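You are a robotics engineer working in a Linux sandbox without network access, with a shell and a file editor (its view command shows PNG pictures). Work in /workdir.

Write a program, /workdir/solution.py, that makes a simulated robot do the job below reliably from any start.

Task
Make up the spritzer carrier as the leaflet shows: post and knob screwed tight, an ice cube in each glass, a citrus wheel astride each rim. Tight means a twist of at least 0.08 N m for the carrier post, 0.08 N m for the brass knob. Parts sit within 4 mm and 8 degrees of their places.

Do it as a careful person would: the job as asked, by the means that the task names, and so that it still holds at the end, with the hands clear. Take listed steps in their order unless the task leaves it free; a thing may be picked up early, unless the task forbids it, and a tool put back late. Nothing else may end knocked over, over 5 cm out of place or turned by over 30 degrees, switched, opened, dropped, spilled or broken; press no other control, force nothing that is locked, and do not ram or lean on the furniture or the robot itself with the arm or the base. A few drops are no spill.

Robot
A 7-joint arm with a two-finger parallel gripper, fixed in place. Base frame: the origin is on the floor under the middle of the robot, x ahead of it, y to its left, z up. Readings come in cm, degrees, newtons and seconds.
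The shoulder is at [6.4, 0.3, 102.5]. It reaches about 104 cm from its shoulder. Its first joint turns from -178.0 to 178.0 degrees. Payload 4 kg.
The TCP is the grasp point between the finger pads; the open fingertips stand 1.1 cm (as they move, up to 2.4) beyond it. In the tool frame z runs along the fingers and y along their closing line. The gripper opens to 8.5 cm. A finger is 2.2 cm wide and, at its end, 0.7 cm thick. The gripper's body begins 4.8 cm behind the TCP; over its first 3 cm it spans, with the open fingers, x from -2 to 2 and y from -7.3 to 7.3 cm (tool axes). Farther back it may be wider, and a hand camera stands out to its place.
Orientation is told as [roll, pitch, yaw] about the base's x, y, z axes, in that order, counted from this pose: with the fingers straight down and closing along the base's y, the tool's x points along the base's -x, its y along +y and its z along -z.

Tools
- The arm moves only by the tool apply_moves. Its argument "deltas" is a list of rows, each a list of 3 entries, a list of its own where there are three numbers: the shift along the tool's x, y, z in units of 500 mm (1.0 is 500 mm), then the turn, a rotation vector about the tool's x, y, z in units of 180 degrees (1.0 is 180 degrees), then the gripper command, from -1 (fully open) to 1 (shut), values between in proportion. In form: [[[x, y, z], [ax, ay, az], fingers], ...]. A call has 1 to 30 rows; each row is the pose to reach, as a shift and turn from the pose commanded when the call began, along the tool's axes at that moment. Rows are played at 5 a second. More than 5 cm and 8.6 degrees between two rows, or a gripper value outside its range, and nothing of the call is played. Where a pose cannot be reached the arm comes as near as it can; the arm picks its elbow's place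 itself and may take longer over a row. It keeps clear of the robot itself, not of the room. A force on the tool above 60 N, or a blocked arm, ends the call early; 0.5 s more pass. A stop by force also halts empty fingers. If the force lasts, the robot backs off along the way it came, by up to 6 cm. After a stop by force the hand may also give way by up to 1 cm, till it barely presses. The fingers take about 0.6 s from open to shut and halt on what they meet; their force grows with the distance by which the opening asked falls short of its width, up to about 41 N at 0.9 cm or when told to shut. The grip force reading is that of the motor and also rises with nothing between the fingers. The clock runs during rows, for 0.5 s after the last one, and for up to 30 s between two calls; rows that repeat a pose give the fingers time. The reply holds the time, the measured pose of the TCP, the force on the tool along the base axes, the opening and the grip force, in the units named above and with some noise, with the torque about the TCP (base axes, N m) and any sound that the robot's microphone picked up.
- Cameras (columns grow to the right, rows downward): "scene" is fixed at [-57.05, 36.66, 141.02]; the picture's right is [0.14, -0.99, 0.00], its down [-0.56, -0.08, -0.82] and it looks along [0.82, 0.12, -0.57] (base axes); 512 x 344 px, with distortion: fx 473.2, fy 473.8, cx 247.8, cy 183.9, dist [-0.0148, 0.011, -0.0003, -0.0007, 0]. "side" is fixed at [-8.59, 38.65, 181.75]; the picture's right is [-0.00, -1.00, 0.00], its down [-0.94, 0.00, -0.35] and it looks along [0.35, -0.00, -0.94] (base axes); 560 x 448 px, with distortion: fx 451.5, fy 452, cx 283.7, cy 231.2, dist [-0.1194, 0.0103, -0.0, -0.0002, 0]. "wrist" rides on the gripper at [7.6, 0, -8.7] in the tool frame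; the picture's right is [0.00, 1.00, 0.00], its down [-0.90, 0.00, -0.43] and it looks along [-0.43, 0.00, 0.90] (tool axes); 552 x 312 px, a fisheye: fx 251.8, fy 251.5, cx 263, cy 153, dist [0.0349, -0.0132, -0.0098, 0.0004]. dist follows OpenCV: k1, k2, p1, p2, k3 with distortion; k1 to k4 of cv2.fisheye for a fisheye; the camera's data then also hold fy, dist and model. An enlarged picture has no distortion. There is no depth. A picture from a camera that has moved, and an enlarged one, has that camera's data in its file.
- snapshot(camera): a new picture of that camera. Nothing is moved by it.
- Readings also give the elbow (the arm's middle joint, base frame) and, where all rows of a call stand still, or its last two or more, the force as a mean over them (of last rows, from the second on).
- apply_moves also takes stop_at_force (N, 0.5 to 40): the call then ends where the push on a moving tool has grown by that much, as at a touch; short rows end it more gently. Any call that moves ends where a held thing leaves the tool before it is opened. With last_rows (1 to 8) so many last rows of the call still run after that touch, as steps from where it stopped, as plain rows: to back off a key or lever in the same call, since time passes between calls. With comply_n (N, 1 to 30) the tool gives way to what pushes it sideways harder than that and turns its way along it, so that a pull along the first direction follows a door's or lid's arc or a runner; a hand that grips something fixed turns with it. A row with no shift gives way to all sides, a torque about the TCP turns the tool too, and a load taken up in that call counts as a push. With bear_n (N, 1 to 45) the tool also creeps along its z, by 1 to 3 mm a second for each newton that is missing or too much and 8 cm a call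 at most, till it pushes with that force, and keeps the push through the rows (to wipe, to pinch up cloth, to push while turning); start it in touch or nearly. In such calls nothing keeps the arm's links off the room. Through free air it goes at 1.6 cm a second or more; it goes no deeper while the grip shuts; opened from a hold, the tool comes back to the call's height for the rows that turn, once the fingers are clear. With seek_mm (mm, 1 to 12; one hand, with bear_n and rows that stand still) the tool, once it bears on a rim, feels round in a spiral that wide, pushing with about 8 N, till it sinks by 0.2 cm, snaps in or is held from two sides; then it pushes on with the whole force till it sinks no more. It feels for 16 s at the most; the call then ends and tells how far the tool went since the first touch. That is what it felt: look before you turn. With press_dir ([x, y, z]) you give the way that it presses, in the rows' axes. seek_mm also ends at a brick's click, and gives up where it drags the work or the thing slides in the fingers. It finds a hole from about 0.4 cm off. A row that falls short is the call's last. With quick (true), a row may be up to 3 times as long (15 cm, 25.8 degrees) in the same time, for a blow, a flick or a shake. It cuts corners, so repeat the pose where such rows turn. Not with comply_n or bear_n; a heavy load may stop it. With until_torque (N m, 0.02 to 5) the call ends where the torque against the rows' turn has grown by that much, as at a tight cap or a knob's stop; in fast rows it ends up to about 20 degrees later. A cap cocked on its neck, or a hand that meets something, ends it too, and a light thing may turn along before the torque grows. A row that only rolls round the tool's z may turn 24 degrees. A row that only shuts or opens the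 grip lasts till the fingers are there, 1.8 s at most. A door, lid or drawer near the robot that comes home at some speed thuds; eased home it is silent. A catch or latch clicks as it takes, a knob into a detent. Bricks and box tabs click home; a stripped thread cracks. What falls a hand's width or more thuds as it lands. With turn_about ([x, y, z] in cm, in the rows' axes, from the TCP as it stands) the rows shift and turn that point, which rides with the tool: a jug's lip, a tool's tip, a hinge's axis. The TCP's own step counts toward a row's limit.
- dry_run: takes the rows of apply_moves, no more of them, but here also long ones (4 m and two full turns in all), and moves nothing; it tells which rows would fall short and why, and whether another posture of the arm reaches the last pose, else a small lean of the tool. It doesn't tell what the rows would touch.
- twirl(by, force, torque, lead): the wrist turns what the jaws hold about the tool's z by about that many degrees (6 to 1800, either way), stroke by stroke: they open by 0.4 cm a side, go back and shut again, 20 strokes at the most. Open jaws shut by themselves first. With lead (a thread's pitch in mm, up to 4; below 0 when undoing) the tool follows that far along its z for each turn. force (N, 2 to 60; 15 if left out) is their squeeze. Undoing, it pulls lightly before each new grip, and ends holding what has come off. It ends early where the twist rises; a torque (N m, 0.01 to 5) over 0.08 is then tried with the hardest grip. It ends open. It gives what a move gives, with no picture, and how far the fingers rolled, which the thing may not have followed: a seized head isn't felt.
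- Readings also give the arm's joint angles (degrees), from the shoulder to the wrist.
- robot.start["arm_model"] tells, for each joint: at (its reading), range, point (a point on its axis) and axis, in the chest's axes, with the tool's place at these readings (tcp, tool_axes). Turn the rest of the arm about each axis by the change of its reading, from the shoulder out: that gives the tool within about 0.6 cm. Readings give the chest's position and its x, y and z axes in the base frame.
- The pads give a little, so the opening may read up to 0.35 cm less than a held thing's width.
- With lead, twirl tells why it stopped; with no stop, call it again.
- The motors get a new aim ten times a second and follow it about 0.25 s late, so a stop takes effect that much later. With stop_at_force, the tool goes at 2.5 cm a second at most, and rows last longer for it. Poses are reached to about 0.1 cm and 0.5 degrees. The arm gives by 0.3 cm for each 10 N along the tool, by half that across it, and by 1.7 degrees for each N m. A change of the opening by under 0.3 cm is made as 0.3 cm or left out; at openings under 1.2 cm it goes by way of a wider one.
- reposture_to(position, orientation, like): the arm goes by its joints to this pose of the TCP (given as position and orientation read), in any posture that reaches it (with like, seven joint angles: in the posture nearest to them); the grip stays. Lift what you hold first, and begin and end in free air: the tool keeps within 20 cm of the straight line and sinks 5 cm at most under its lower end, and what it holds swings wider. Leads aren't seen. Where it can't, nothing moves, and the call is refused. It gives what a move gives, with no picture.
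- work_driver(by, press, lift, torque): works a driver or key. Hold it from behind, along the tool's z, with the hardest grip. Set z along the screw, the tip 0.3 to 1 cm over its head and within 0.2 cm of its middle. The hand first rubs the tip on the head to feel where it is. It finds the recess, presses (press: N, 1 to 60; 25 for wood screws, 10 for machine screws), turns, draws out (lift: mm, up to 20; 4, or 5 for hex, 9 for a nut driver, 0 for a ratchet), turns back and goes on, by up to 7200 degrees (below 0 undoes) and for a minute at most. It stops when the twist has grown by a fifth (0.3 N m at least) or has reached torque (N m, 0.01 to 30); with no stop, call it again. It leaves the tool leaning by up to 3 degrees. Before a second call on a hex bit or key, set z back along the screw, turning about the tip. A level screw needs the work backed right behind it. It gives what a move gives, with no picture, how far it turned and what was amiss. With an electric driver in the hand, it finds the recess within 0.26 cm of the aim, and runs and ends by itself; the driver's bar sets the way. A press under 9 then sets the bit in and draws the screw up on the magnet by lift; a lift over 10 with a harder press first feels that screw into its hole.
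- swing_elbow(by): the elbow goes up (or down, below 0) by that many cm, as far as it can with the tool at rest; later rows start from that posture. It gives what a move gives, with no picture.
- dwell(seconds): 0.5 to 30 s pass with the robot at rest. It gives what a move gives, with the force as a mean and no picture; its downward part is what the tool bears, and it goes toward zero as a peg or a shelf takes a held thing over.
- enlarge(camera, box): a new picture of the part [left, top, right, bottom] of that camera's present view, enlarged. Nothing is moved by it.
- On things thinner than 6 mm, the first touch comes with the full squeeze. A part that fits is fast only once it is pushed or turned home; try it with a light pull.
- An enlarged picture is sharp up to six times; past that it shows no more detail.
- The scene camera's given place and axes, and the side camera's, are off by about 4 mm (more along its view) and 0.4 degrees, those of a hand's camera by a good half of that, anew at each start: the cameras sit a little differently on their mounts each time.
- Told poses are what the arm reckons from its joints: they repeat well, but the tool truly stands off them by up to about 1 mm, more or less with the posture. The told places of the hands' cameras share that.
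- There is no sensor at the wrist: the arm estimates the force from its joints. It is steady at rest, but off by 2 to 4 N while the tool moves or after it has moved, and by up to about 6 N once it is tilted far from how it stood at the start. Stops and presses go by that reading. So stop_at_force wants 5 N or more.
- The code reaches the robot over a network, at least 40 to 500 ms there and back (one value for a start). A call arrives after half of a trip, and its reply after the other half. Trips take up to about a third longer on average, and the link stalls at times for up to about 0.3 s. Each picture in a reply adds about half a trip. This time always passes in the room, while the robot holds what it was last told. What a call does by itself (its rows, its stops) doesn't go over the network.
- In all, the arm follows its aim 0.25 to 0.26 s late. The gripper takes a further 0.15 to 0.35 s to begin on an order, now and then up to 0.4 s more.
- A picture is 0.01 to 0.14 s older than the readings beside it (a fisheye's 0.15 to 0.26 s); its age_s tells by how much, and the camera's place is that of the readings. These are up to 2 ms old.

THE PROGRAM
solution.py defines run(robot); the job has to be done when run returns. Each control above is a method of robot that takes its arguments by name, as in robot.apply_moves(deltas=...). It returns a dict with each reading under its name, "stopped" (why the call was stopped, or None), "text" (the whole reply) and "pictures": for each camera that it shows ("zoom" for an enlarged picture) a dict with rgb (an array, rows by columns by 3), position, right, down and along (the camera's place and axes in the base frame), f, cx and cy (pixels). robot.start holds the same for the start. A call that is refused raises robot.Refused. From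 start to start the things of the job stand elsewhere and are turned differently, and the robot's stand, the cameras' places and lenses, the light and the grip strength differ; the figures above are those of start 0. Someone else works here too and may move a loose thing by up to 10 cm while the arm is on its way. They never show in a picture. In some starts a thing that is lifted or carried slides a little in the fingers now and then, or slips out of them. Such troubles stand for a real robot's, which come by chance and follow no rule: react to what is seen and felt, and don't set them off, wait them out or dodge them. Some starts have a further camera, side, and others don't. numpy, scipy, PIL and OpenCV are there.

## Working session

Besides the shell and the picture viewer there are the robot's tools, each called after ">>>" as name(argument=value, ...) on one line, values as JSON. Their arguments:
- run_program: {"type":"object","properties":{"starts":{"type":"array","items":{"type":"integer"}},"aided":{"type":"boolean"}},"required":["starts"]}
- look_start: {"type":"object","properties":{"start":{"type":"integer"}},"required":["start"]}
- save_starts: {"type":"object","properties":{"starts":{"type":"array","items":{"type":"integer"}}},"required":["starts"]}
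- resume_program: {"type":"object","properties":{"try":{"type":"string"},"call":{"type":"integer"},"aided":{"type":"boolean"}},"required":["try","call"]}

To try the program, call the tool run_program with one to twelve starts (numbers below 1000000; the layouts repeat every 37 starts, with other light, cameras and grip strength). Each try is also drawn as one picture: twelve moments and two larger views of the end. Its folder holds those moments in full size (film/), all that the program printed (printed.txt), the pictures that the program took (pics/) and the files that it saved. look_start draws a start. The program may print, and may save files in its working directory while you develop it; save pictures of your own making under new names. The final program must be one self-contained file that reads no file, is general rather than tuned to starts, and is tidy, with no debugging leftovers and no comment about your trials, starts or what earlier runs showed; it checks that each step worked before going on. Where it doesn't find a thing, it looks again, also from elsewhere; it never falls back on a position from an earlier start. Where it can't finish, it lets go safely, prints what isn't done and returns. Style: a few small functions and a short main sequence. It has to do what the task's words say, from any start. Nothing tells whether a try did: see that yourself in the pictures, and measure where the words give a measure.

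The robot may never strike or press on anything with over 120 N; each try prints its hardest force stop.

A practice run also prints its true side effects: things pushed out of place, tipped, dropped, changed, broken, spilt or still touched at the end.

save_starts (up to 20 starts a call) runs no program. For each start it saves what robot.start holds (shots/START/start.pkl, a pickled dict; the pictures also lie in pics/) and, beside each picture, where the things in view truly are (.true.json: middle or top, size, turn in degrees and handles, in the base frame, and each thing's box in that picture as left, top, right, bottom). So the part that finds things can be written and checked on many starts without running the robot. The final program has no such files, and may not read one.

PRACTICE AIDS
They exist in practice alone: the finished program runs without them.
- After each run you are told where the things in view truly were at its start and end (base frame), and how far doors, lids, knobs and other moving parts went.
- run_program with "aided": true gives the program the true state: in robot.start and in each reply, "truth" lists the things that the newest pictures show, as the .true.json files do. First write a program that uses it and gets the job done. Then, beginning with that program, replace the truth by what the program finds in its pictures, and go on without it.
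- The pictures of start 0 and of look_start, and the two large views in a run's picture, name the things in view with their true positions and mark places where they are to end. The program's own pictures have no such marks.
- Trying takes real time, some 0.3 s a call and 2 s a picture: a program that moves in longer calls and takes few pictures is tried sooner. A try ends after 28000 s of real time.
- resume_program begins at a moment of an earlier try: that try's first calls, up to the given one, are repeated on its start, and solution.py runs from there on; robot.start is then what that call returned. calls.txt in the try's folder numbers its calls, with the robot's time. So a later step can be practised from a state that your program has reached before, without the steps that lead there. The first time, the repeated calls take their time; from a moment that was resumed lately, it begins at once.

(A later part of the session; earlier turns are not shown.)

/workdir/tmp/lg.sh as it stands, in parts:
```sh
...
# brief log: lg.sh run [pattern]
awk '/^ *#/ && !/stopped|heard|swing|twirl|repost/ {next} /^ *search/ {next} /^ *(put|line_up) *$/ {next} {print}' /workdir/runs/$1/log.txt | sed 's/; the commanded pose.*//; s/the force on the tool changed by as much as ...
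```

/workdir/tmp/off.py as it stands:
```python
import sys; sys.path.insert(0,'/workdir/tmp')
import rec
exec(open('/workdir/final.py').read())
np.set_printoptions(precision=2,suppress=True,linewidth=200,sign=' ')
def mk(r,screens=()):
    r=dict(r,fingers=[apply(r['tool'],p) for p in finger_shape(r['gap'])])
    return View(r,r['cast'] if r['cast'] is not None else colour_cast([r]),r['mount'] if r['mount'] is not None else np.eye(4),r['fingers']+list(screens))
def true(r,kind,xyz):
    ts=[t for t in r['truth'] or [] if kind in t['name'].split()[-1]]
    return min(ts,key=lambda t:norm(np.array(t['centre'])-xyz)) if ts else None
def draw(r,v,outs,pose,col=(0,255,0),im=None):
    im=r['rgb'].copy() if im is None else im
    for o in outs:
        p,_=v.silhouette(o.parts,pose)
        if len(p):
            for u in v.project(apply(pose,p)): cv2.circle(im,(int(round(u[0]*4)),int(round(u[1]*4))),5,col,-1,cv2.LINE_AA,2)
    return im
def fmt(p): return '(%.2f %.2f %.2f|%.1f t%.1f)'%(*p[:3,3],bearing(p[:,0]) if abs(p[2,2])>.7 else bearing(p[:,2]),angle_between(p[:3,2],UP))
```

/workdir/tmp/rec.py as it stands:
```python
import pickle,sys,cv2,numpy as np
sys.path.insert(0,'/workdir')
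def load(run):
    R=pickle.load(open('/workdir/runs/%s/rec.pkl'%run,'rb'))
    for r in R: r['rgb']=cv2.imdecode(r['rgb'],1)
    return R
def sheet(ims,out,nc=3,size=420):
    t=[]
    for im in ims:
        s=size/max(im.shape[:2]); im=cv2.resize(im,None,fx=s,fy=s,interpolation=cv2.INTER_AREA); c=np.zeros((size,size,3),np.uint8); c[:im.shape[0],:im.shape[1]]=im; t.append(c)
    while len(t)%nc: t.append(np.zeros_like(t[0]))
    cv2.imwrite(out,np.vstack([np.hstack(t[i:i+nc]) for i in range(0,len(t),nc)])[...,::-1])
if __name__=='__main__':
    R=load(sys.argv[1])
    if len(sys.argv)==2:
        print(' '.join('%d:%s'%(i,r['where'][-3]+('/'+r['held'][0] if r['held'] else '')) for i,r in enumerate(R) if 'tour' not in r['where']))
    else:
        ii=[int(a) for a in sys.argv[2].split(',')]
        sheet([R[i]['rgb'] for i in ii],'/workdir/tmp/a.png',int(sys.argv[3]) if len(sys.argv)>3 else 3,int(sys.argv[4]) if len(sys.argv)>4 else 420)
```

View /workdir/tmp/a.png

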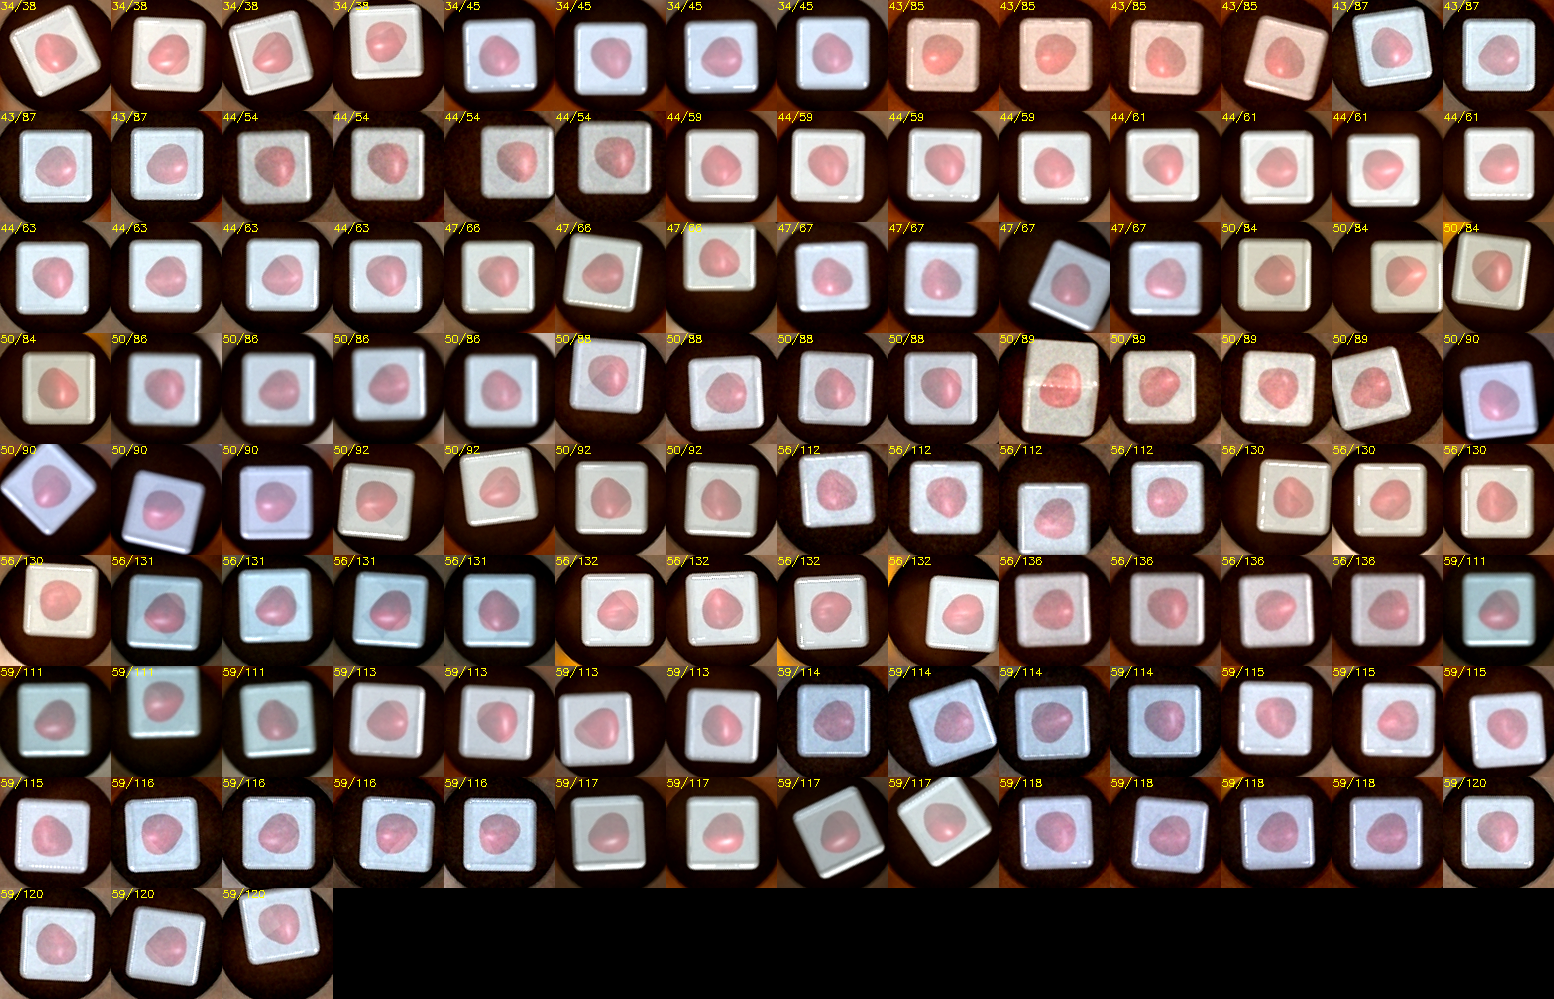

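>>> run_program(starts=[138,139,142,143,144,145,146,147])

```text
start 138: the program ran to its end; ended at 1739 s after 915 calls; force stops 0; side effects: none; picture: runs/061_start138/film.png
truly, at the start (base frame, cm): spritzer carrier middle [37.0, 30.1, 76.0], turned 46.0 degrees; spritzer glass middle [21.8, 48.5, 78.2], turned -140.0 degrees; berry ice cube middle [50.6, 15.3, 75.9], turned -42.0 degrees; lime wheel middle [63.3, 29.2, 76.9], turned 58.0 degrees; spritzer glass middle [27.1, 64.9, 78.2], turned 23.0 degrees; berry ice cube middle [55.4, 11.8, 75.9], turned -38.0 degrees; lemon wheel middle [67.7, 26.4, 76.9], turned 58.0 degrees; spritzer glass middle [50.1, 42.1, 78.2], turned 178.0 degrees; berry ice cube middle [54.1, 20.2, 75.9], turned -34.0 degrees; lime wheel middle [72.1, 23.7, 76.9], turned 58.0 degrees; spritzer glass middle [28.0, 80.0, 78.2], turned 90.0 degrees; berry ice cube middle [59.0, 16.6, 75.9], turned -30.0 degrees; lemon wheel middle [76.5, 20.9, 76.9], turned 58.0 degrees; carrier post middle [35.7, 51.4, 75.4], turned -54.0 degrees; brass knob middle [45.1, 54.5, 75.6], turned -141.0 degrees; ice dish middle [54.8, 16.0, 74.6], turned -36.0 degrees
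truly, at the end (base frame, cm): spritzer carrier middle [36.9, 30.2, 76.0], turned 40.0 degrees; spritzer glass middle [37.6, 37.8, 79.4], turned 170.0 degrees; berry ice cube middle [50.6, 15.3, 75.9], turned -42.0 degrees; lime wheel middle [63.3, 29.2, 76.9], turned 58.0 degrees; spritzer glass middle [29.4, 30.8, 79.4], turned -60.0 degrees; berry ice cube middle [55.4, 11.8, 75.9], turned -38.0 degrees; lemon wheel middle [67.7, 26.4, 76.9], turned 58.0 degrees; spritzer glass middle [44.5, 29.5, 79.4], turned -142.0 degrees; berry ice cube middle [54.1, 20.2, 75.9], turned -34.0 degrees; lime wheel middle [72.1, 23.7, 76.9], turned 58.0 degrees; spritzer glass middle [28.0, 80.0, 78.2], turned 90.0 degrees; berry ice cube middle [59.0, 16.6, 75.9], turned -30.0 degrees; lemon wheel middle [76.5, 20.9, 76.9], turned 58.0 degrees; carrier post middle [36.9, 30.2, 83.6], turned 140.0 degrees; brass knob middle [36.9, 30.2, 91.0], turned -24.0 degrees
5 done 824 s  ['glass:fill no glass was found', 'glass:fill no glass was found', 'glass:fill no glass was found', 'glass:fill no glass was found', 'glass:fill no glass was found', 'glass:fill no glass was found']

start 139: the program ran to its end; ended at 1083 s after 386 calls; force stops 0; side effects: none; picture: runs/061_start139/film.png
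truly, at the start (base frame, cm): spritzer carrier middle [43.7, 40.2, 76.0], turned -44.0 degrees; spritzer glass middle [36.3, 58.4, 78.2], turned 50.0 degrees; berry ice cube middle [47.7, 14.6, 75.9], turned -50.0 degrees; lime wheel middle [62.0, 26.4, 76.9], turned 50.0 degrees; spritzer glass middle [12.2, 57.6, 78.2], turned -34.0 degrees; berry ice cube middle [52.0, 10.4, 75.9], turned -46.0 degrees; lemon wheel middle [66.0, 23.0, 76.9], turned 50.0 degrees; spritzer glass middle [32.7, 29.0, 78.2], turned 6.0 degrees; berry ice cube middle [51.9, 18.9, 75.9], turned -42.0 degrees; lime wheel middle [69.9, 19.7, 76.9], turned 50.0 degrees; spritzer glass middle [26.0, 65.2, 78.2], turned 111.0 degrees; berry ice cube middle [56.2, 14.7, 75.9], turned -38.0 degrees; lemon wheel middle [73.9, 16.3, 76.9], turned 50.0 degrees; carrier post middle [27.2, 43.5, 75.4], turned 45.0 degrees; brass knob middle [24.0, 55.3, 75.6], turned 77.0 degrees; ice dish middle [52.0, 14.7, 74.6], turned -44.0 degrees
truly, at the end (base frame, cm): spritzer carrier middle [43.6, 40.2, 76.0], turned -45.0 degrees; spritzer glass middle [36.1, 40.2, 79.4], turned -174.0 degrees; berry ice cube middle [43.6, 32.7, 77.5], turned -133.0 degrees; lime wheel middle [53.9, 40.3, 83.0], turned 1.0 degrees; spritzer glass middle [43.5, 47.8, 79.4], turned -79.0 degrees; berry ice cube middle [51.1, 40.5, 77.5], turned 135.0 degrees; lemon wheel middle [43.6, 50.5, 83.0], turned 90.0 degrees; spritzer glass middle [51.2, 40.3, 79.4], turned 157.0 degrees; berry ice cube middle [35.9, 40.0, 77.5], turned -137.0 degrees; lime wheel middle [33.3, 40.2, 83.0], turned -179.0 degrees; spritzer glass middle [43.7, 32.6, 79.4], turned -144.0 degrees; berry ice cube middle [43.6, 47.9, 77.5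], turned -134.0 degrees; lemon wheel middle [43.7, 30.0, 83.0], turned -89.0 degrees; carrier post middle [43.6, 40.2, 83.6], turned 144.0 degrees; brass knob middle [43.6, 40.2, 91.0], turned 173.0 degrees; leaflet middle [63.5, 59.9, 87.3], turned -38.0 degrees
14 done 507 s  ['shake_ice', 'shake_ice', 'turn_ice', 'shake_ice'] c 0.22/-3 c 0.10/1 c 0.31/0 c 0.12/0 w 0.06/0 w 0.20/1 w 0.13/0 w 0.05/-0

start 142: the program ran to its end; ended at 982 s after 345 calls; force stops 0; side effects: none; picture: runs/061_start142/film.png
truly, at the start (base frame, cm): spritzer carrier middle [35.8, 37.7, 76.0], turned -54.0 degrees; spritzer glass middle [9.8, 47.2, 78.2], turned 100.0 degrees; berry ice cube middle [44.0, 15.7, 75.9], turned -52.0 degrees; lime wheel middle [56.7, 32.3, 76.9], turned 25.0 degrees; spritzer glass middle [23.1, 59.6, 78.2], turned 126.0 degrees; berry ice cube middle [48.2, 11.4, 75.9], turned -48.0 degrees; lemon wheel middle [58.8, 27.6, 76.9], turned 25.0 degrees; spritzer glass middle [2.4, 60.4, 78.2], turned -157.0 degrees; berry ice cube middle [48.3, 19.9, 75.9], turned -44.0 degrees; lime wheel middle [61.0, 22.9, 76.9], turned 25.0 degrees; spritzer glass middle [21.5, 48.1, 78.2], turned 42.0 degrees; berry ice cube middle [52.5, 15.5, 75.9], turned -40.0 degrees; lemon wheel middle [63.2, 18.2, 76.9], turned 25.0 degrees; carrier post middle [17.0, 74.0, 75.4], turned -52.0 degrees; brass knob middle [14.4, 32.4, 75.6], turned -101.0 degrees; ice dish middle [48.2, 15.6, 74.6], turned -46.0 degrees
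truly, at the end (base frame, cm): spritzer carrier middle [35.8, 37.7, 76.0], turned -60.0 degrees; spritzer glass middle [43.3, 35.8, 79.4], turned 131.0 degrees; berry ice cube middle [34.0, 30.4, 77.5], turned -60.0 degrees; lime wheel middle [26.0, 40.3, 83.0], turned 165.0 degrees; spritzer glass middle [33.9, 30.4, 79.4], turned -114.0 degrees; berry ice cube middle [28.5, 39.6, 77.5], turned -59.0 degrees; lemon wheel middle [38.4, 47.6, 83.0], turned 75.0 degrees; spritzer glass middle [28.5, 39.6, 79.4], turned -127.0 degrees; berry ice cube middle [43.2, 35.8, 77.5], turned 30.0 degrees; lime wheel middle [45.8, 35.1, 83.0], turned -15.0 degrees; spritzer glass middle [37.8, 45.1, 79.4], turned 131.0 degrees; berry ice cube middle [37.8, 45.1, 77.5], turned -150.0 degrees; lemon wheel middle [33.2, 27.7, 83.0], turned 76.0 degrees; carrier post middle [35.8, 37.7, 83.6], turned -73.0 degrees; brass knob middle [35.8, 37.7, 91.0], turned 25.0 degrees; leaflet middle [55.7, 57.0, 87.3], turned -45.0 degrees
14 done 469 s  ['shake_ice', 'shake_ice', 'turn_ice'] c 0.07/1 c 0.06/-0 c 0.06/0 c 0.04/-0 w 0.11/-0 w 0.06/0 w 0.06/-0 w 0.09/-0

start 143: the program ran to its end; ended at 1233 s after 468 calls; force stops 0; side effects: none; picture: runs/061_start143/film.png
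truly, at the start (base frame, cm): spritzer carrier middle [34.5, 44.2, 76.0], turned -57.0 degrees; spritzer glass middle [25.4, 23.3, 78.2], turned 107.0 degrees; berry ice cube middle [36.6, 15.5, 75.9], turned -56.0 degrees; lime wheel middle [51.0, 33.4, 76.9], turned 44.0 degrees; spritzer glass middle [-2.5, 54.1, 78.2], turned -27.0 degrees; berry ice cube middle [40.4, 10.9, 75.9], turned -52.0 degrees; lemon wheel middle [54.6, 29.7, 76.9], turned 44.0 degrees; spritzer glass middle [5.0, 41.2, 78.2], turned 155.0 degrees; berry ice cube middle [41.2, 19.4, 75.9], turned -48.0 degrees; lime wheel middle [58.3, 25.9, 76.9], turned 44.0 degrees; spritzer glass middle [9.8, 61.9, 78.2], turned -12.0 degrees; berry ice cube middle [45.0, 14.8, 75.9], turned -44.0 degrees; lemon wheel middle [61.9, 22.2, 76.9], turned 44.0 degrees; carrier post middle [12.4, 77.0, 75.4], turned -65.0 degrees; brass knob middle [14.3, 33.5, 75.6], turned -146.0 degrees; leaflet middle [50.1, 61.4, 87.3], turned -45.0 degrees
truly, at the end (base frame, cm): spritzer carrier middle [34.5, 44.2, 76.0], turned -57.0 degrees; spritzer glass middle [33.0, 36.7, 79.4], turned -133.0 degrees; berry ice cube middle [33.0, 36.7, 77.5], turned -57.0 degrees; lime wheel middle [44.7, 42.1, 83.0], turned -12.0 degrees; spritzer glass middle [36.1, 51.7, 79.4], turned 3.0 degrees; berry ice cube middle [36.0, 51.7, 77.5], turned -149.0 degrees; lemon wheel middle [36.5, 54.4, 83.0], turned 78.0 degrees; spritzer glass middle [42.0, 42.5, 79.4], turned -179.0 degrees; berry ice cube middle [26.8, 45.8, 77.5], turned 33.0 degrees; lime wheel middle [24.3, 46.2, 83.0], turned 168.0 degrees; spritzer glass middle [26.9, 45.8, 79.4], turned 111.0 degrees; berry ice cube middle [42.0, 42.4, 77.5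], turned -57.0 degrees; lemon wheel middle [32.4, 34.1, 83.0], turned 78.0 degrees; carrier post middle [34.5, 44.2, 83.6], turned 145.0 degrees; brass knob middle [34.5, 44.2, 91.0], turned -7.0 degrees; leaflet middle [50.1, 61.4, 87.3], turned -45.0 degrees
14 done 616 s  ['cube:sight the cube is no longer where it was', 'shake_ice', 'shake_ice', 'shake_ice', 'turn_ice', 'shake_ice', 'shake_ice', 'shake_ice', 'shake_ice'] c 0.28/-1 c 0.09/-1 c 0.25/-2 c 0.04/-3 w 0.09/-0 w 0.08/-0 w 0.05/-0 w 0.11/-0

start 144: the program ran to its end; ended at 1144 s after 395 calls; force stops 0; side effects: none; picture: runs/061_start144/film.png
truly, at the start (base frame, cm): spritzer carrier middle [36.6, 37.6, 76.0], turned -142.0 degrees; spritzer glass middle [7.1, 52.5, 78.2], turned -70.0 degrees; berry ice cube middle [41.3, 15.8, 75.9], turned -49.0 degrees; lime wheel middle [55.7, 32.9, 76.9], turned 38.0 degrees; spritzer glass middle [24.1, 61.8, 78.2], turned -88.0 degrees; berry ice cube middle [45.7, 11.7, 75.9], turned -45.0 degrees; lemon wheel middle [58.9, 28.7, 76.9], turned 38.0 degrees; spritzer glass middle [31.2, 79.3, 78.2], turned -7.0 degrees; berry ice cube middle [45.4, 20.2, 75.9], turned -41.0 degrees; lime wheel middle [62.1, 24.6, 76.9], turned 38.0 degrees; spritzer glass middle [10.5, 67.7, 78.2], turned 9.0 degrees; berry ice cube middle [49.8, 16.1, 75.9], turned -37.0 degrees; lemon wheel middle [65.3, 20.5, 76.9], turned 38.0 degrees; carrier post middle [27.7, 51.2, 75.4], turned -116.0 degrees; brass knob middle [15.7, 41.4, 75.6], turned -8.0 degrees; ice dish middle [45.6, 16.0, 74.6], turned -43.0 degrees
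truly, at the end (base frame, cm): spritzer carrier middle [36.5, 37.6, 76.0], turned -147.0 degrees; spritzer glass middle [38.2, 45.0, 79.4], turned 53.0 degrees; berry ice cube middle [35.2, 30.1, 77.5], turned -149.0 degrees; lime wheel middle [38.7, 47.7, 83.0], turned 78.0 degrees; spritzer glass middle [44.0, 35.9, 79.4], turned -55.0 degrees; berry ice cube middle [29.0, 39.4, 77.5], turned -57.0 degrees; lemon wheel middle [46.7, 35.5, 83.0], turned -12.0 degrees; spritzer glass middle [34.9, 30.1, 79.4], turned 43.0 degrees; berry ice cube middle [44.0, 36.0, 77.5], turned 36.0 degrees; lime wheel middle [34.3, 27.4, 83.0], turned 78.0 degrees; spritzer glass middle [29.1, 39.2, 79.4], turned 4.0 degrees; berry ice cube middle [38.3, 44.9, 77.5], turned 30.0 degrees; lemon wheel middle [26.5, 39.8, 83.0], turned 167.0 degrees; carrier post middle [36.5, 37.6, 83.6], turned -164.0 degrees; brass knob middle [36.5, 37.6, 91.0], turned 115.0 degrees; leaflet middle [59.0, 60.7, 87.3], turned -46.0 degrees
14 done 543 s  ['post:fill the thing has slipped from the fingers', 'shake_ice', 'cube:shake_ice the thing has slipped from the fingers', 'turn_ice'] c 0.12/-3 c 0.18/0 c 0.28/-1 c 0.05/4 w 0.08/-0 w 0.05/-0 w 0.03/0 w 0.09/-0

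start 145: the program ran to its end; ended at 996 s after 388 calls; force stops 0; side effects: sp ice broken; picture: runs/061_start145/film.png
truly, at the start (base frame, cm): spritzer carrier middle [44.8, 41.4, 76.0], turned -48.0 degrees; spritzer glass middle [32.1, 56.2, 78.2], turned -119.0 degrees; berry ice cube middle [49.4, 16.9, 75.9], turned -61.0 degrees; lime wheel middle [63.2, 32.8, 76.9], turned 28.0 degrees; spritzer glass middle [7.0, 58.7, 78.2], turned 65.0 degrees; berry ice cube middle [52.9, 12.0, 75.9], turned -57.0 degrees; lemon wheel middle [65.6, 28.2, 76.9], turned 28.0 degrees; spritzer glass middle [18.0, 72.9, 78.2], turned 143.0 degrees; berry ice cube middle [54.3, 20.3, 75.9], turned -53.0 degrees; lime wheel middle [68.1, 23.6, 76.9], turned 28.0 degrees; spritzer glass middle [26.1, 30.3, 78.2], turned -57.0 degrees; berry ice cube middle [57.8, 15.4, 75.9], turned -49.0 degrees; lemon wheel middle [70.5, 19.0, 76.9], turned 28.0 degrees; carrier post middle [20.6, 54.6, 75.4], turned 129.0 degrees; brass knob middle [18.1, 42.2, 75.6], turned 42.0 degrees
truly, at the end (base frame, cm): spritzer carrier middle [44.7, 41.5, 76.0], turned -59.0 degrees; spritzer glass middle [52.1, 39.7, 79.4], turned -3.0 degrees; berry ice cube middle [48.7, 18.1, 75.9], turned -60.0 degrees; lime wheel middle [63.2, 32.8, 76.9], turned 28.0 degrees; spritzer glass middle [46.5, 49.0, 79.4], turned -179.0 degrees; berry ice cube middle [46.6, 48.9, 77.5], turned 32.0 degrees; lemon wheel middle [65.6, 28.2, 76.9], turned 28.0 degrees; spritzer glass middle [42.7, 34.0, 79.4], turned 130.0 degrees; berry ice cube middle [54.3, 20.3, 75.9], turned -53.0 degrees; lime wheel middle [68.1, 23.6, 76.9], turned 28.0 degrees; spritzer glass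 middle [37.4, 43.4, 79.4], turned 64.0 degrees; berry ice cube middle [57.8, 15.4, 75.9], turned -49.0 degrees; lemon wheel middle [70.5, 19.0, 76.9], turned 28.0 degrees; carrier post middle [44.7, 41.5, 83.6], turned 108.0 degrees; brass knob middle [44.7, 41.5, 91.0], turned 162.0 degrees; ice dish middle [53.6, 16.1, 74.6], turned -55.0 degrees
7 done 454 s  ['post:line_up the thing has slipped from the fingers', 'cube:close_on the thing has slipped from the fingers', 'cube:close_on the cube is not in the fingers', 'cube:close_on the cube is not in the fingers', 'cube:close_on the cube is not in the fingers', 'cube:close_on the cube is not in the fingers', 'cube:close_on the cube is not in the fingers'] c 0.73/-16 c 0.63/7 c 0.50/34 c 0.05/1

start 146: the program ran to its end; ended at 982 s after 355 calls; force stops 0; side effects: none; picture: runs/061_start146/film.png
truly, at the start (base frame, cm): spritzer carrier middle [45.3, 45.6, 76.0], turned -136.0 degrees; spritzer glass middle [20.5, 44.3, 78.2], turned 51.0 degrees; berry ice cube middle [50.3, 18.1, 75.9], turned -56.0 degrees; lime wheel middle [63.0, 31.1, 76.9], turned 64.0 degrees; spritzer glass middle [20.6, 66.1, 78.2], turned 56.0 degrees; berry ice cube middle [54.1, 13.5, 75.9], turned -52.0 degrees; lemon wheel middle [67.7, 28.9, 76.9], turned 64.0 degrees; spritzer glass middle [41.1, 71.7, 78.2], turned 37.0 degrees; berry ice cube middle [54.9, 21.9, 75.9], turned -48.0 degrees; lime wheel middle [72.4, 26.6, 76.9], turned 64.0 degrees; spritzer glass middle [26.6, 51.7, 78.2], turned -101.0 degrees; berry ice cube middle [58.7, 17.4, 75.9], turned -44.0 degrees; lemon wheel middle [77.1, 24.4, 76.9], turned 64.0 degrees; carrier post middle [34.5, 31.4, 75.4], turned 105.0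 degrees; brass knob middle [31.6, 62.9, 75.6], turned 81.0 degrees; ice dish middle [54.5, 17.7, 74.6], turned -50.0 degrees
truly, at the end (base frame, cm): spritzer carrier middle [45.2, 45.6, 76.0], turned -141.0 degrees; spritzer glass middle [46.0, 53.3, 79.4], turned 165.0 degrees; berry ice cube middle [37.6, 46.4, 77.5], turned -50.0 degrees; lime wheel middle [46.2, 55.9, 83.0], turned 85.0 degrees; spritzer glass middle [37.7, 46.4, 79.4], turned 66.0 degrees; berry ice cube middle [52.9, 44.8, 77.5], turned 129.0 degrees; lemon wheel middle [55.4, 44.7, 83.0], turned -6.0 degrees; spritzer glass middle [44.5, 38.0, 79.4], turned 136.0 degrees; berry ice cube middle [44.4, 38.1, 77.5], turned -50.0 degrees; lime wheel middle [44.2, 35.3, 83.0], turned 85.0 degrees; spritzer glass middle [52.8, 45.0, 79.4], turned -152.0 degrees; berry ice cube middle [45.8, 53.2, 77.5], turned -50.0 degrees; lemon wheel middle [34.9, 46.8, 83.0], turned -6.0 degrees; carrier post middle [45.2, 45.6, 83.6], turned 140.0 degrees; brass knob middle [45.2, 45.6, 91.0], turned 177.0 degrees; leaflet middle [67.2, 57.3, 87.3], turned -48.0 degrees
14 done 486 s  ['shake_ice', 'cube:fill the cube is not in its place', 'shake_ice'] c 0.20/1 c 0.02/2 c 0.07/-0 c 0.15/-2 w 0.06/0 w 0.08/-0 w 0.06/0 w 0.14/-1

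start 147: the program ran to its end; ended at 989 s after 353 calls; force stops 0; side effects: none; picture: runs/061_start147/film.png
truly, at the start (base frame, cm): spritzer carrier middle [41.4, 44.7, 76.0], turned -52.0 degrees; spritzer glass middle [12.8, 68.7, 78.2], turned 105.0 degrees; berry ice cube middle [43.5, 17.8, 75.9], turned -52.0 degrees; lime wheel middle [58.8, 32.5, 76.9], turned 34.0 degrees; spritzer glass middle [28.3, 84.8, 78.2], turned 52.0 degrees; berry ice cube middle [47.6, 13.4, 75.9], turned -48.0 degrees; lemon wheel middle [61.7, 28.2, 76.9], turned 34.0 degrees; spritzer glass middle [21.3, 41.9, 78.2], turned 25.0 degrees; berry ice cube middle [47.8, 21.9, 75.9], turned -44.0 degrees; lime wheel middle [64.6, 23.9, 76.9], turned 34.0 degrees; spritzer glass middle [30.6, 66.6, 78.2], turned 135.0 degrees; berry ice cube middle [52.0, 17.6, 75.9], turned -40.0 degrees; lemon wheel middle [67.5, 19.5, 76.9], turned 34.0 degrees; carrier post middle [18.2, 60.9, 75.4], turned 23.0 degrees; brass knob middle [29.1, 55.3, 75.6], turned 99.0 degrees; ice dish middle [47.7, 17.7, 74.6], turned -46.0 degrees
truly, at the end (base frame, cm): spritzer carrier middle [41.5, 44.7, 76.0], turned -52.0 degrees; spritzer glass middle [49.1, 43.7, 79.4], turned 158.0 degrees; berry ice cube middle [40.7, 37.2, 77.5], turned -52.0 degrees; lime wheel middle [51.8, 43.4, 83.0], turned -8.0 degrees; spritzer glass middle [40.5, 37.2, 79.4], turned 88.0 degrees; berry ice cube middle [33.9, 45.9, 77.5], turned -142.0 degrees; lemon wheel middle [42.8, 55.0, 83.0], turned 83.0 degrees; spritzer glass middle [42.5, 52.3, 79.4], turned -27.0 degrees; berry ice cube middle [49.2, 43.8, 77.5], turned -140.0 degrees; lime wheel middle [31.4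, 46.1, 83.0], turned 172.0 degrees; spritzer glass middle [34.0, 45.7, 79.4], turned 97.0 degrees; berry ice cube middle [42.5, 52.3, 77.5], turned -141.0 degrees; lemon wheel middle [40.3, 34.6, 83.0], turned -98.0 degrees; carrier post middle [41.5, 44.7, 83.6], turned 155.0 degrees; brass knob middle [41.5, 44.7, 91.0], turned 142.0 degrees; leaflet middle [54.0, 69.7, 87.3], turned -42.0 degrees
14 done 467 s  ['post:close_on the post is not in the fingers', 'turn_ice'] c 0.19/1 c 0.20/1 c 0.14/3 c 0.00/3 w 0.17/-0 w 0.12/0 w 0.03/-0 w 0.02/0
```

```bash
cd /workdir && awk '/==== cube/{n++} n>=2' runs/061_start145/log.txt | cut -c1-330 | sed 's/; the commanded pose.*//' | head -60
```

```text
fill ==== cube (52.06 39.81 76.10|121.1 t0.0)
 close_on cube (49.47 17.06 74.50|29.8 t0.0) cost 0.3 (2.35, 0.45, 2.8, 4.2, 0, 0.0, True, 0, 0)
  #214 apply_m 9  t 685.4 r311 [49.39, 17.05, 96.49] F [-0.2, -1.2, -0.1] gap 8.53 0.0 q25,25,6,89,-3,65,11 
  #215 apply_m 5  t 687.0 r312 [49.42, 17.09, 87.71] F [-0.2, -1.1, 0.3] gap 8.53 0.1 q26,31,7,97,-4,51,13 
  #216 pic57 [204, 67, 322, 185]
  -> sight 0.96 [ 49.46  17.    75.9 ] 
  #217 apply_m 2  t 688.8 r313 [49.49, 17.01, 86.24] F [0.9, -0.6, -0.8] gap 4.21 0.2 q25,33,7,97,-5,49,12 
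  #218 apply_m 15 {'stop_at_force': 6} t 692.5 r314 [49.45, 16.95, 78.74] F [-0.4, -1.0, -0.1] gap 4.21 0.0 q25,40,5,101,-6,37,13 
  #219 apply_m 5  t 695.4 r315 [49.43, 16.95, 78.79] F [-0.3, -0.9, -0.3] gap 2.65 2.5 q25,40,5,101,-6,37,13 ['stopped in row 5: the held thing left the tool
  #220 apply_m 5  t 697.4 r316 [49.44, 16.95, 78.79] F [-0.4, -0.9, -0.3] gap 4.24 0.2 q25,40,5,101,-6,37,13 
  TROUBLE in close_on the thing has slipped from the fingers
Looking again: the thing has slipped from the fingers.
recover 
 #221 apply_m 7  t 699.5 r316 [49.41, 16.93, 87.81] F [0.3, -1.2, -1.3] gap 4.24 0.0 q25,31,6,97,-4,51,12 
 #222 apply_m 5  t 701.7 r317 [49.41, 16.93, 87.79] F [0.3, -1.2, -1.3] gap 8.53 0.2 q25,31,6,97,-4,51,12 
survey 
 #223 apply_m 13  t 705.0 r318 [30.55, 34.04, 110.02] F [-1.1, -1.8, -0.7] gap 8.53 0.1 q49,14,-5,79,1,86,-1 
 #224 repostu   t 705.9 r318 [30.62, 34.05, 109.97] F [-0.7, -1.8, -0.7] gap 8.53 0.0 q51,14,-3,79,1,86,0 
 #225 apply_m 2  t 707.0 r319 [30.62, 34.05, 109.96] F [-0.7, -1.8, -0.7] gap 8.53 0.0 q51,14,-3,79,1,86,0 
 #226 pic58 [115, 0, 408, 249]
 #227 apply_m 7  t 709.4 r320 [44.28, 17.19, 109.98] F [0.3, -0.9, -0.6] gap 8.53 0.1 q32,14,11,79,-3,86,3 
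 #228 pic59 [115, 0, 408, 249]
 #229 apply_m 7  t 711.6 r321 [62.57, 25.36, 109.96] F [-1.5, 0.1, -0.4] gap 8.53 0.0 q29,28,10,62,-6,69,4 
 #230 pic60 [115, 0, 408, 249]
 #231 apply_m 7  t 714.1 r323 [48.89, 44.67, 109.98] F [-1.1, -1.1, 0.2] gap 8.53 0.1 q48,28,5,62,-3,69,2 
 #232 pic61 [115, 0, 408, 249]
 #233 apply_m 7  t 716.5 r324 [29.01, 57.47, 110.02] F [-1.4, -1.1, 1.1] gap 8.53 0.0 q66,28,-2,63,1,68,0 
 #234 pic62 [115, 0, 408, 249]
 #235 apply_m 7  t 718.8 r326 [5.8, 61.85, 109.92] F [-0.9, -1.4, 1.0] gap 8.53 0.1 q85,28,-8,62,5,68,-3 
 #236 pic63 [115, 0, 408, 249]
 #237 apply_m 7  t 721.0 r327 [10.31, 41.71, 110.01] F [-0.8, -0.5, 0.7] gap 8.53 0.1 q77,14,-8,79,2,86,-1 
 #238 pic64 [115, 0, 408, 249]
 -> track_carrier q0.99 (44.70 41.66 74.00|121.1 t0.0)
 #239 apply_m 27  t 727.6 r330 [43.17, 39.85, 96.89] F [-0.2, 0.1, 0.0] gap 8.53 0.1 q66,45,35,59,-15,89,-129 
 #240 pic65 [137, 32, 364, 258]
 #241 apply_m 13  t 731.1 r332 [46.71, 41.26, 96.93] F [-1.2, 0.0, -0.5] gap 8.53 0.1 q60,36,17,71,0,67,-60 
 #242 pic66 [148, 30, 378, 261]
 #243 apply_m 15  t 735.0 r333 [45.15, 43.64, 96.88] F [-0.6, 0.7, -0.3] gap 8.53 0.2 q38,34,-10,75,0,60,29 
 #244 pic67 [147, 29, 378, 261]
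 #245 apply_m 15  t 738.9 r335 [42.7, 42.08, 96.91] F [1.0, -0.3, -0.1] gap 8.53 0.0 q28,46,-33,58,12,85,110 
 #246 pic68 [147, 31, 378, 262]
 -> track_carrier q0.98 (44.66 41.62 74.00|121.1 t0.0)
 -> judge post True True q0.00  off [-0.   0.   0.4  0.   0.   0. ] 
 -> judge knob True True q0.94  off [-0.03  0.04  0.06  0.    0.    0.  ] 
 -> judge glass True True q0.83  off [ 0.   -0.12 -0.04  0.    0.    0.  ] 
 -> judge cube False False q0.22,0.20,0.22  off [-0.11  0.69  0.    0.    0.   -1.17] 
 -> judge glass True True q0.86  off [-0.03  0.14 -0.06  0.    0.    0.  ] 
 -> judge cube False False q0.04,0.07,0.13  off [  0.45   0.82   0.     0.     0.   -18.27] 
 -> judge glass True True q0.90  off [ 0.01 -0.13 -0.04  0.    0.    0.  ] 
 -> judge cube False False q0.02,0.07,0.02  off [-0.34  0.58  0.    0.    0.   29.36] 
 -> judge glass True True q0.84  off [ 0.04 -0.05 -0.04  0.    0.    0.  ] 
 -> judge cube True True q0.89,0.89,0.89  off [-0.05 -0.04  0.    0.    0.    0.45] 
-> survey mount [ 0.09 -0.05 -0.18 -0.04  0.08 -0.13] carrier (44.66 41.62 74.00|121.1 t0.0) cube(49.35 17.25 74.50|30.2 t0.0) cube(54.36 20.51 74.50|37.1 t0.0) cube(57.82 15.58 74.50|41.3 t0.0) lemon(65.63 28.36 76.95|28.0 t0.0) lime(63.22 32.96 76.95|28.1 t0.0) lemon(70.54 19.14 76.95|27.9 t0.0) lime(68.11 23.77 76.95|28.9 t0.
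fill ==== cube (52.06 39.78 76.10|121.1 t0.0)
 close_on cube (49.35 17.25 74.50|30.2 t0.0) cost 0.3 (2.35, 0.45, 2.8, 4.2, 0, 0.0, True, 0, 0)
  #247 apply_m 21  t 744.7 r338 [49.43, 17.29, 96.6] F [-1.6, -0.3, 0.0] gap 8.53 0.0 q22,25,1,89,0,65,9 
  #248 apply_m 5  t 746.3 r339 [49.31, 17.27, 87.76] F [-0.1, -1.3, 0.7] gap 8.53 0.1 q23,31,2,97,-1,51,10 
  #249 pic69 [204, 67, 322, 185]
  -> sight 0.62 [ 49.36  17.21  75.9 ] 
  #250 apply_m 2  t 748.2 r340 [49.34, 17.2, 86.25] F [0.4, -0.7, 0.5] gap 4.21 0.2 q23,32,2,98,-1,49,9 
```

```bash
cd /workdir && grep -vE "^ *#" runs/061_start138/log.txt | cut -c1-700 | head -34; grep -n "find_strays\|search \['glass\|adopt" runs/061_start138/log.txt | cut -c1-200 | head -30
```

```text
survey 
 search ['carrier'] 2.8 37,30:0.90 45,23:0.35 42,37:0.08
 search ['leaflet'] 0.0 62,48:0.87 72,39:0.35 78,58:0.24 46,46:0.10 68,24:0.08 59,34:0.05
 search ['post'] 1.5 32,57:0.98 39,48:0.26 33,56:0.25 32,55:0.23 44,53:0.19 78,22:0.18 46,53:0.18 46,56:0.18
 search ['cube'] 1.9 59,17:0.93 55,12:0.91 51,15:0.87 54,20:0.87 71,46:0.26 84,51:0.19 74,22:0.15 76,-10:0.12
 search ['wheel'] 3.6 68,26:0.79 63,29:0.71 72,24:0.67 77,21:0.64 31,56:0.30 44,55:0.26 77,23:0.24 95,4:0.21
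 search ['knob'] 2.2 45,54:0.89 84,54:0.33 33,55:0.29 63,30:0.26 68,27:0.26 73,23:0.20 38,47:0.19 77,21:0.11
 search ['glass'] 8.5 50,42:0.98 22,48:0.97 27,65:0.95 60,58:0.35 69,46:0.26 70,66:0.19 72,61:0.16
 find_strays glass
  search ['glass'] 8.5 
  search [] 2.9000000000000004 54,-28:0.50
  search [] 4.2809112002613094 
  search ['glass'] 11.3 
  search [] 5.7 
  search [] 7.080911200261309 
 find_strays glass
  search ['glass'] 8.5 -2,26:0.25
  search [] 2.9000000000000004 
  search [] 4.2809112002613094 
  search ['glass'] 11.3 
  search [] 5.7 
  search [] 7.080911200261309 
-> survey mount [ 0.03  0.15 -0.17 -0.01  0.12  0.18] carrier (37.06 30.14 74.00|45.9 t0.0) post(31.62 56.90 75.50|-53.7 t91.2) cube(58.98 16.66 74.50|59.2 t0.0) cube(55.44 11.81 74.50|51.6 t0.0) cube(50.60 15.35 74.50|47.1 t0.0) cube(54.14 20.19 74.50|56.8 t0.0) lemon(67.72 26.48 76.95|56.9 t0.0) lime(63.31 29.23 76.95|59.7 t0.0) lime(72.12 23.71 76.95|58.6 t0.0) lemon(76.52 20.98 76.95|58.2 t0.0) knob(45.01 54.45 74.00|0.0 t0.0) glass(50.07 42.15 74.00|0.0 t0.0) glass(21.78 48.52 74.00|0.0 t0.0) glass(27.14 64.88 74.00|0.0 t0.0) leaflet(62.00 48.28 74.00|-42.9 t0.0)
fill ==== post (37.06 30.14 76.80|45.9 t0.0)
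 close_on post (31.62 56.90 75.50|-53.7 t91.2) cost 2.3 (6.5, 0.5, 1.76, 2.8600000000000003, -60, 0, True, 0, 0)
  -> sight 0.97 [ 35.82  51.19  75.37] 
 put 
  line_up 
   -> track_carrier q0.84 (37.06 30.14 74.00|45.9 t0.0)
   -> measure_held q0.79,0.79,0.43,0.34 [ 37.07  30.09  88.35] vs plan [ 0.   -0.    0.12 -0.15 -0.03  0.09] 
  -> lower 0.34
 -> track_carrier q0.81,0.97 (37.02 30.12 74.00|45.8 t0.0)
 -> judge post True False q0.76  off [-0.    0.01  0.27  0.    0.   -0.  ] 
 screw 
31: search ['glass'] 8.5 50,42:0.98 22,48:0.97 27,65:0.95 60,58:0.35 69,46:0.26 70,66:0.19 72,61:0.16
32: find_strays glass
33:  search ['glass'] 8.5 
36:  search ['glass'] 11.3 
51: find_strays glass
52:  search ['glass'] 8.5 -2,26:0.25
55:  search ['glass'] 11.3 
265: find_strays glass
266:  search ['glass'] 8.5 77,-3:0.32
269:  search ['glass'] 11.3 
288:  search ['glass'] 8.5 
291:  search ['glass'] 11.3 
310:  search ['glass'] 8.5 
313:  search ['glass'] 11.3 
332:  search ['glass'] 8.5 
335:  search ['glass'] 11.3 
350: find_strays glass
351:  search ['glass'] 8.5 
354:  search ['glass'] 11.3 
373:  search ['glass'] 8.5 
376:  search ['glass'] 11.3 
395:  search ['glass'] 8.5 
398:  search ['glass'] 11.3 
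417:  search ['glass'] 8.5 
420:  search ['glass'] 11.3 
439:  search ['glass'] 8.5 
442:  search ['glass'] 11.3 
485: find_strays glass
486:  search ['glass'] 8.5 
489:  search ['glass'] 11.3 
```

```bash
cd /workdir && awk '/close_on cube/{n=1} n&&/gap 2\.[0-9]+ /{print; n=0}' runs/061_start145/log.txt | cut -c1-300; echo; awk '/==== cube/{n++} n>=3' runs/061_start145/log.txt | cut -c1-260 | sed 's/; the commanded pose.*//' | sed -n 5,16p; for r in runs/05[069]_* runs/061_*; do echo -n "${r:5} "; awk '/close_on cube/{n=1} n&&/gap 2\.[0-9]+ /{for(i=1;i<NF;i++) if($i=="gap") printf "%s/%s ",$(i+1),$(i+2); n=0}' $r/log.txt; echo; done; python3 tmp/rec.py 061_start145 53,57,69 3 520
```

```text
  #202 apply_m 5  t 660.3 r298 [52.97, 12.13, 78.79] F [-0.3, -0.4, 0.1] gap 2.6 9.5 q17,42,4,97,-4,40,23 
  #219 apply_m 5  t 695.4 r315 [49.43, 16.95, 78.79] F [-0.3, -0.9, -0.3] gap 2.65 2.5 q25,40,5,101,-6,37,13 ['stopped in row 5: the held thing left the tool; the commanded pose is now the measured one']
  #252 apply_m 5  t 753.9 r342 [49.37, 17.19, 78.8] F [-1.5, -2.1, 2.0] gap 2.52 0.0 q22,40,1,101,-2,38,9 
  #285 apply_m 5  t 812.6 r367 [49.19, 17.5, 78.71] F [-0.2, -0.6, 0.7] gap 2.39 0.1 q22,40,1,101,-1,38,9 
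  #318 apply_m 5  t 871.5 r395 [49.02, 17.77, 78.8] F [-1.7, -0.9, 1.4] gap 2.39 0.1 q23,40,1,102,-1,37,9 
  #351 apply_m 5  t 929.1 r422 [48.9, 17.99, 78.75] F [-0.7, -2.3, 0.8] gap 2.44 0.1 q23,40,1,102,-1,37,8 
  #384 apply_m 5  t 987.3 r451 [48.78, 18.27, 78.79] F [-1.1, -1.5, 0.6] gap 2.44 0.1 q24,40,2,101,-1,38,8 

  #249 pic69 [204, 67, 322, 185]
  -> sight 0.62 [ 49.36  17.21  75.9 ] 
  #250 apply_m 2  t 748.2 r340 [49.34, 17.2, 86.25] F [0.4, -0.7, 0.5] gap 4.21 0.2 q23,32,2,98,-1,49,9 
  #251 apply_m 15 {'stop_at_force': 6} t 751.8 r341 [49.37, 17.19, 78.8] F [-1.0, -1.8, 1.4] gap 4.21 0.0 q22,40,1,101,-2,38,9 
  #252 apply_m 5  t 753.9 r342 [49.37, 17.19, 78.8] F [-1.5, -2.1, 2.0] gap 2.52 0.0 q22,40,1,101,-2,38,9 
  #253 apply_m 5  t 755.9 r342 [49.37, 17.19, 78.8] F [-1.5, -2.1, 2.0] gap 4.21 0.2 q22,40,1,101,-2,38,9 
  TROUBLE in close_on the cube is not in the fingers
Looking again: the cube is not in the fingers.
recover 
 #254 apply_m 7  t 757.9 r343 [49.38, 17.18, 87.82] F [0.2, -0.7, -0.4] gap 4.21 0.1 q22,31,1,97,-1,51,9 
 #255 apply_m 5  t 760.2 r343 [49.38, 17.18, 87.79] F [0.3, -0.8, -0.4] gap 8.53 0.1 q22,31,1,96,-1,51,9 
survey 
050_start84 2.69/5.1 2.65/7.5 2.65/5.4 2.65/5.8 
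050_start86 2.69/4.7 2.65/5.8 2.69/4.6 2.69/3.9 
050_start88 2.65/6.4 2.68/5.8 2.68/5.2 2.65/5.8 
050_start89 2.65/6.6 2.67/5.3 2.65/6.1 2.65/6.4 
050_start90 2.68/4.1 2.68/5.0 2.64/5.8 2.68/5.2 
050_start92 2.69/5.7 2.69/4.9 2.69/3.9 2.69/4.3 
056_start112 2.65/5.5 2.69/4.4 2.65/5.5 2.69/5.8 
056_start130 2.65/6.2 2.65/6.8 2.65/5.9 2.65/6.0 
056_start131 2.68/5.0 2.64/7.3 2.64/6.0 2.64/6.4 
056_start132 2.69/4.8 2.65/5.6 2.65/6.0 2.65/6.3 
056_start134 
056_start136 2.68/5.1 2.68/5.3 2.68/5.7 2.68/4.2 
059_start111 2.65/5.7 2.65/5.9 2.65/6.4 2.65/6.9 
059_start113 2.66/5.2 2.66/3.9 2.66/4.0 2.66/4.3 
059_start114 2.62/8.3 2.62/7.0 2.62/8.4 2.62/6.5 
059_start115 2.65/7.5 2.65/6.5 2.65/7.2 2.65/9.6 
059_start116 2.62/7.6 2.62/6.8 2.62/6.4 2.62/7.1 
059_start117 2.62/8.8 2.62/6.4 2.62/6.6 2.62/7.1 
059_start118 2.69/5.6 2.64/5.9 2.64/5.7 2.64/6.5 
059_start120 2.65/8.1 2.65/6.6 2.65/7.0 2.65/6.7 
061_start138 
061_start139 2.67/5.6 2.64/6.0 2.67/4.4 2.64/7.3 
061_start142 2.62/6.1 2.62/7.3 2.62/6.3 2.62/6.3 
061_start143 2.66/4.0 2.66/3.5 2.63/5.5 2.63/5.1 
061_start144 2.69/4.9 2.69/5.0 2.69/5.4 2.69/5.8 
061_start145 2.6/9.5 2.65/2.5 2.52/0.0 2.39/0.1 2.39/0.1 2.44/0.1 2.44/0.1 
061_start146 2.64/6.2 2.64/6.7 2.64/5.5 2.64/5.9 
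061_start147 2.64/7.3 2.68/5.5 2.64/8.3 2.68/5.6 
```

View /workdir/tmp/a.png

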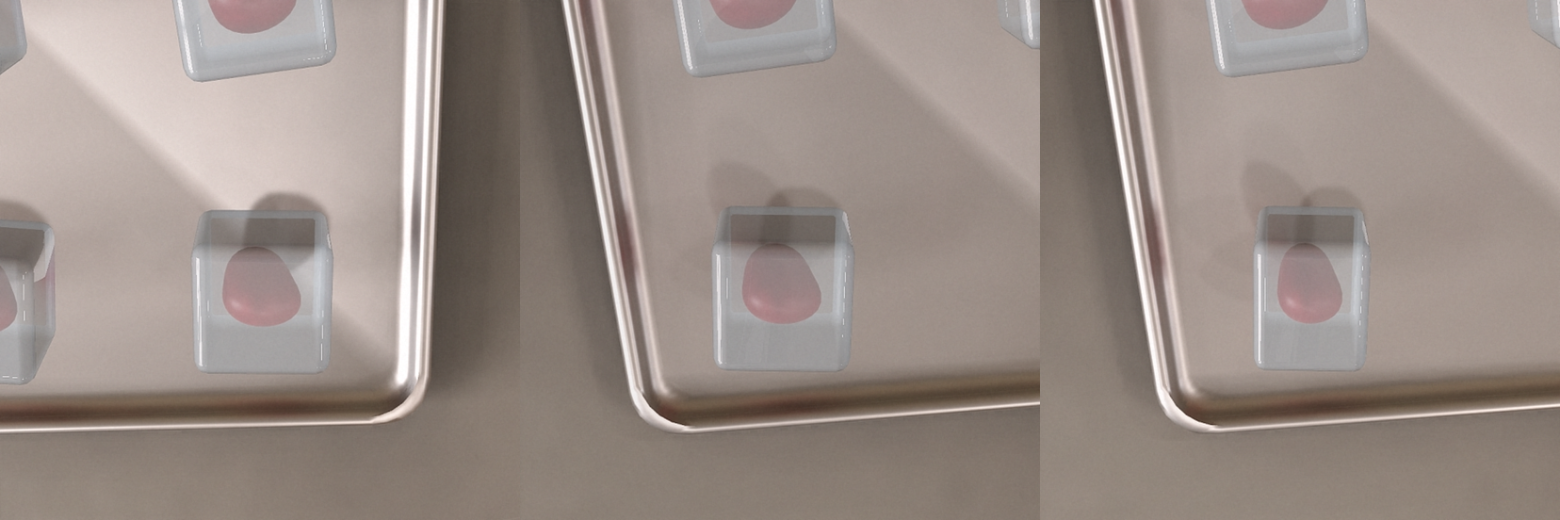

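```bash
cd /workdir && cat tmp/mks.py; grep -l "2\.45\|2\.5" tmp/*.py; grep -h "broken" runs/*/printed.txt | head; for r in runs/0[0-4]*; do x=$(awk '/close_on cube/{n=1} n&&/gap 2\.[0-9]+ /{for(i=1;i<NF;i++) if($i=="gap") printf "%s/%s ",$(i+1),$(i+2); n=0}' $r/log.txt 2>/dev/null); [ -n "$x" ] && echo "${r:5} $(grep -o 'ICE_GRIP, ICE_RELEASE = .*' $r/solution.py) $x"; done; sed -n 214,222p runs/061_start145/calls.txt
```

```text
# mks.py run picture-index: writes tmp/s.py with the state needed after a resume
exec(open('/workdir/tmp/off.py').read())
import pickle,json,re
run,i=sys.argv[1],int(sys.argv[2])
st=pickle.load(open('/workdir/shots/%d/start.pkl'%(int(run.split('start')[1])%37),'rb'))
r=pickle.load(open('/workdir/runs/%s/rec.pkl'%run,'rb'))[i]
cam=inv(r['tool'])@camera_pose(r)
w=json.load(open('/workdir/runs/%s/pics/000_wrist.json'%run)); s=json.load(open('/workdir/runs/%s/pics/000_scene.json'%run))
lf=[float(x) for x in re.search(r'leaflet\((\S+) (\S+) \S+\|(\S+)',open('/workdir/runs/%s/log.txt'%run).read()).groups()]
open('/workdir/tmp/s.py','w').write('''
def resumed(robot):
    S=%r; S["pictures"]["wrist"]["rgb"]=np.zeros((312,552,3))
    robot.start=dict(S,**{k:v for k,v in robot.start.items() if k!='pictures'})
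    job=Job(robot); sc=job.scene; job.arm.camera=np.array(%r)
    sc.mount,sc.cast=np.array(%r),np.array(%r); sc.carrier=Thing('carrier',np.array(%r))
    sc.leaflet=Thing('leaflet',shift(%f,%f,74)@turn('z',%f))
    for p,f in zip(sc.places,%r):
        p.filled=f; p.done=f and p.kind in STUDS
        if f: sc.begun.add(p.kind)
    return job
'''%({'arm_model':st['arm_model'],'chest position':st['chest position'],'pictures':{'wrist':w,'scene':s}},cam.tolist(),r['mount'].tolist(),r['cast'].tolist(),r['carrier'].tolist(),*lf,r['filled']))
tmp/x.py
tmp/x4.py
tmp/x5.py
tmp/y1.py
tmp/y2.py
tmp/y3.py
043_start85 ICE_GRIP, ICE_RELEASE = 2.68, 3.0 2.75/1.5 2.75/1.2 2.75/1.6 2.73/1.8 
043_start87 ICE_GRIP, ICE_RELEASE = 2.68, 3.0 2.73/2.0 2.77/1.1 2.73/2.3 2.69/5.0 
044_start54 ICE_GRIP, ICE_RELEASE = 2.68, 3.0 2.75/1.4 2.68/4.7 2.72/1.7 2.72/2.1 
044_start59 ICE_GRIP, ICE_RELEASE = 2.68, 3.0 2.74/2.0 2.74/1.7 2.74/1.7 2.74/1.8 
044_start61 ICE_GRIP, ICE_RELEASE = 2.68, 3.0 2.77/1.1 2.77/1.8 2.77/1.7 2.66/0.0 2.66/0.5 
044_start63 ICE_GRIP, ICE_RELEASE = 2.68, 3.0 2.73/2.3 2.73/1.8 2.75/1.4 2.73/2.0 
047_start66 ICE_GRIP, ICE_RELEASE = 2.6, 3.0 2.73/2.7 2.73/2.3 2.73/2.6 2.73/2.5 2.85/1.8 2.64/0.1 2.61/0.5 2.55/0.1 2.55/0.0 2.61/0.1 2.55/0.1 2.64/0.1 2.61/0.0 
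047_start67 ICE_GRIP, ICE_RELEASE = 2.6, 3.0 2.73/2.4 2.61/0.5 2.61/0.9 2.73/3.2 2.73/3.3 2.73/3.1 2.67/4.5 
214 685.4 s apply_moves
215 687.0 s apply_moves
216 687.2 s enlarge
217 688.8 s apply_moves
218 692.5 s apply_moves
219 695.4 s apply_moves
220 697.4 s apply_moves
221 699.5 s apply_moves
222 701.7 s apply_moves
```

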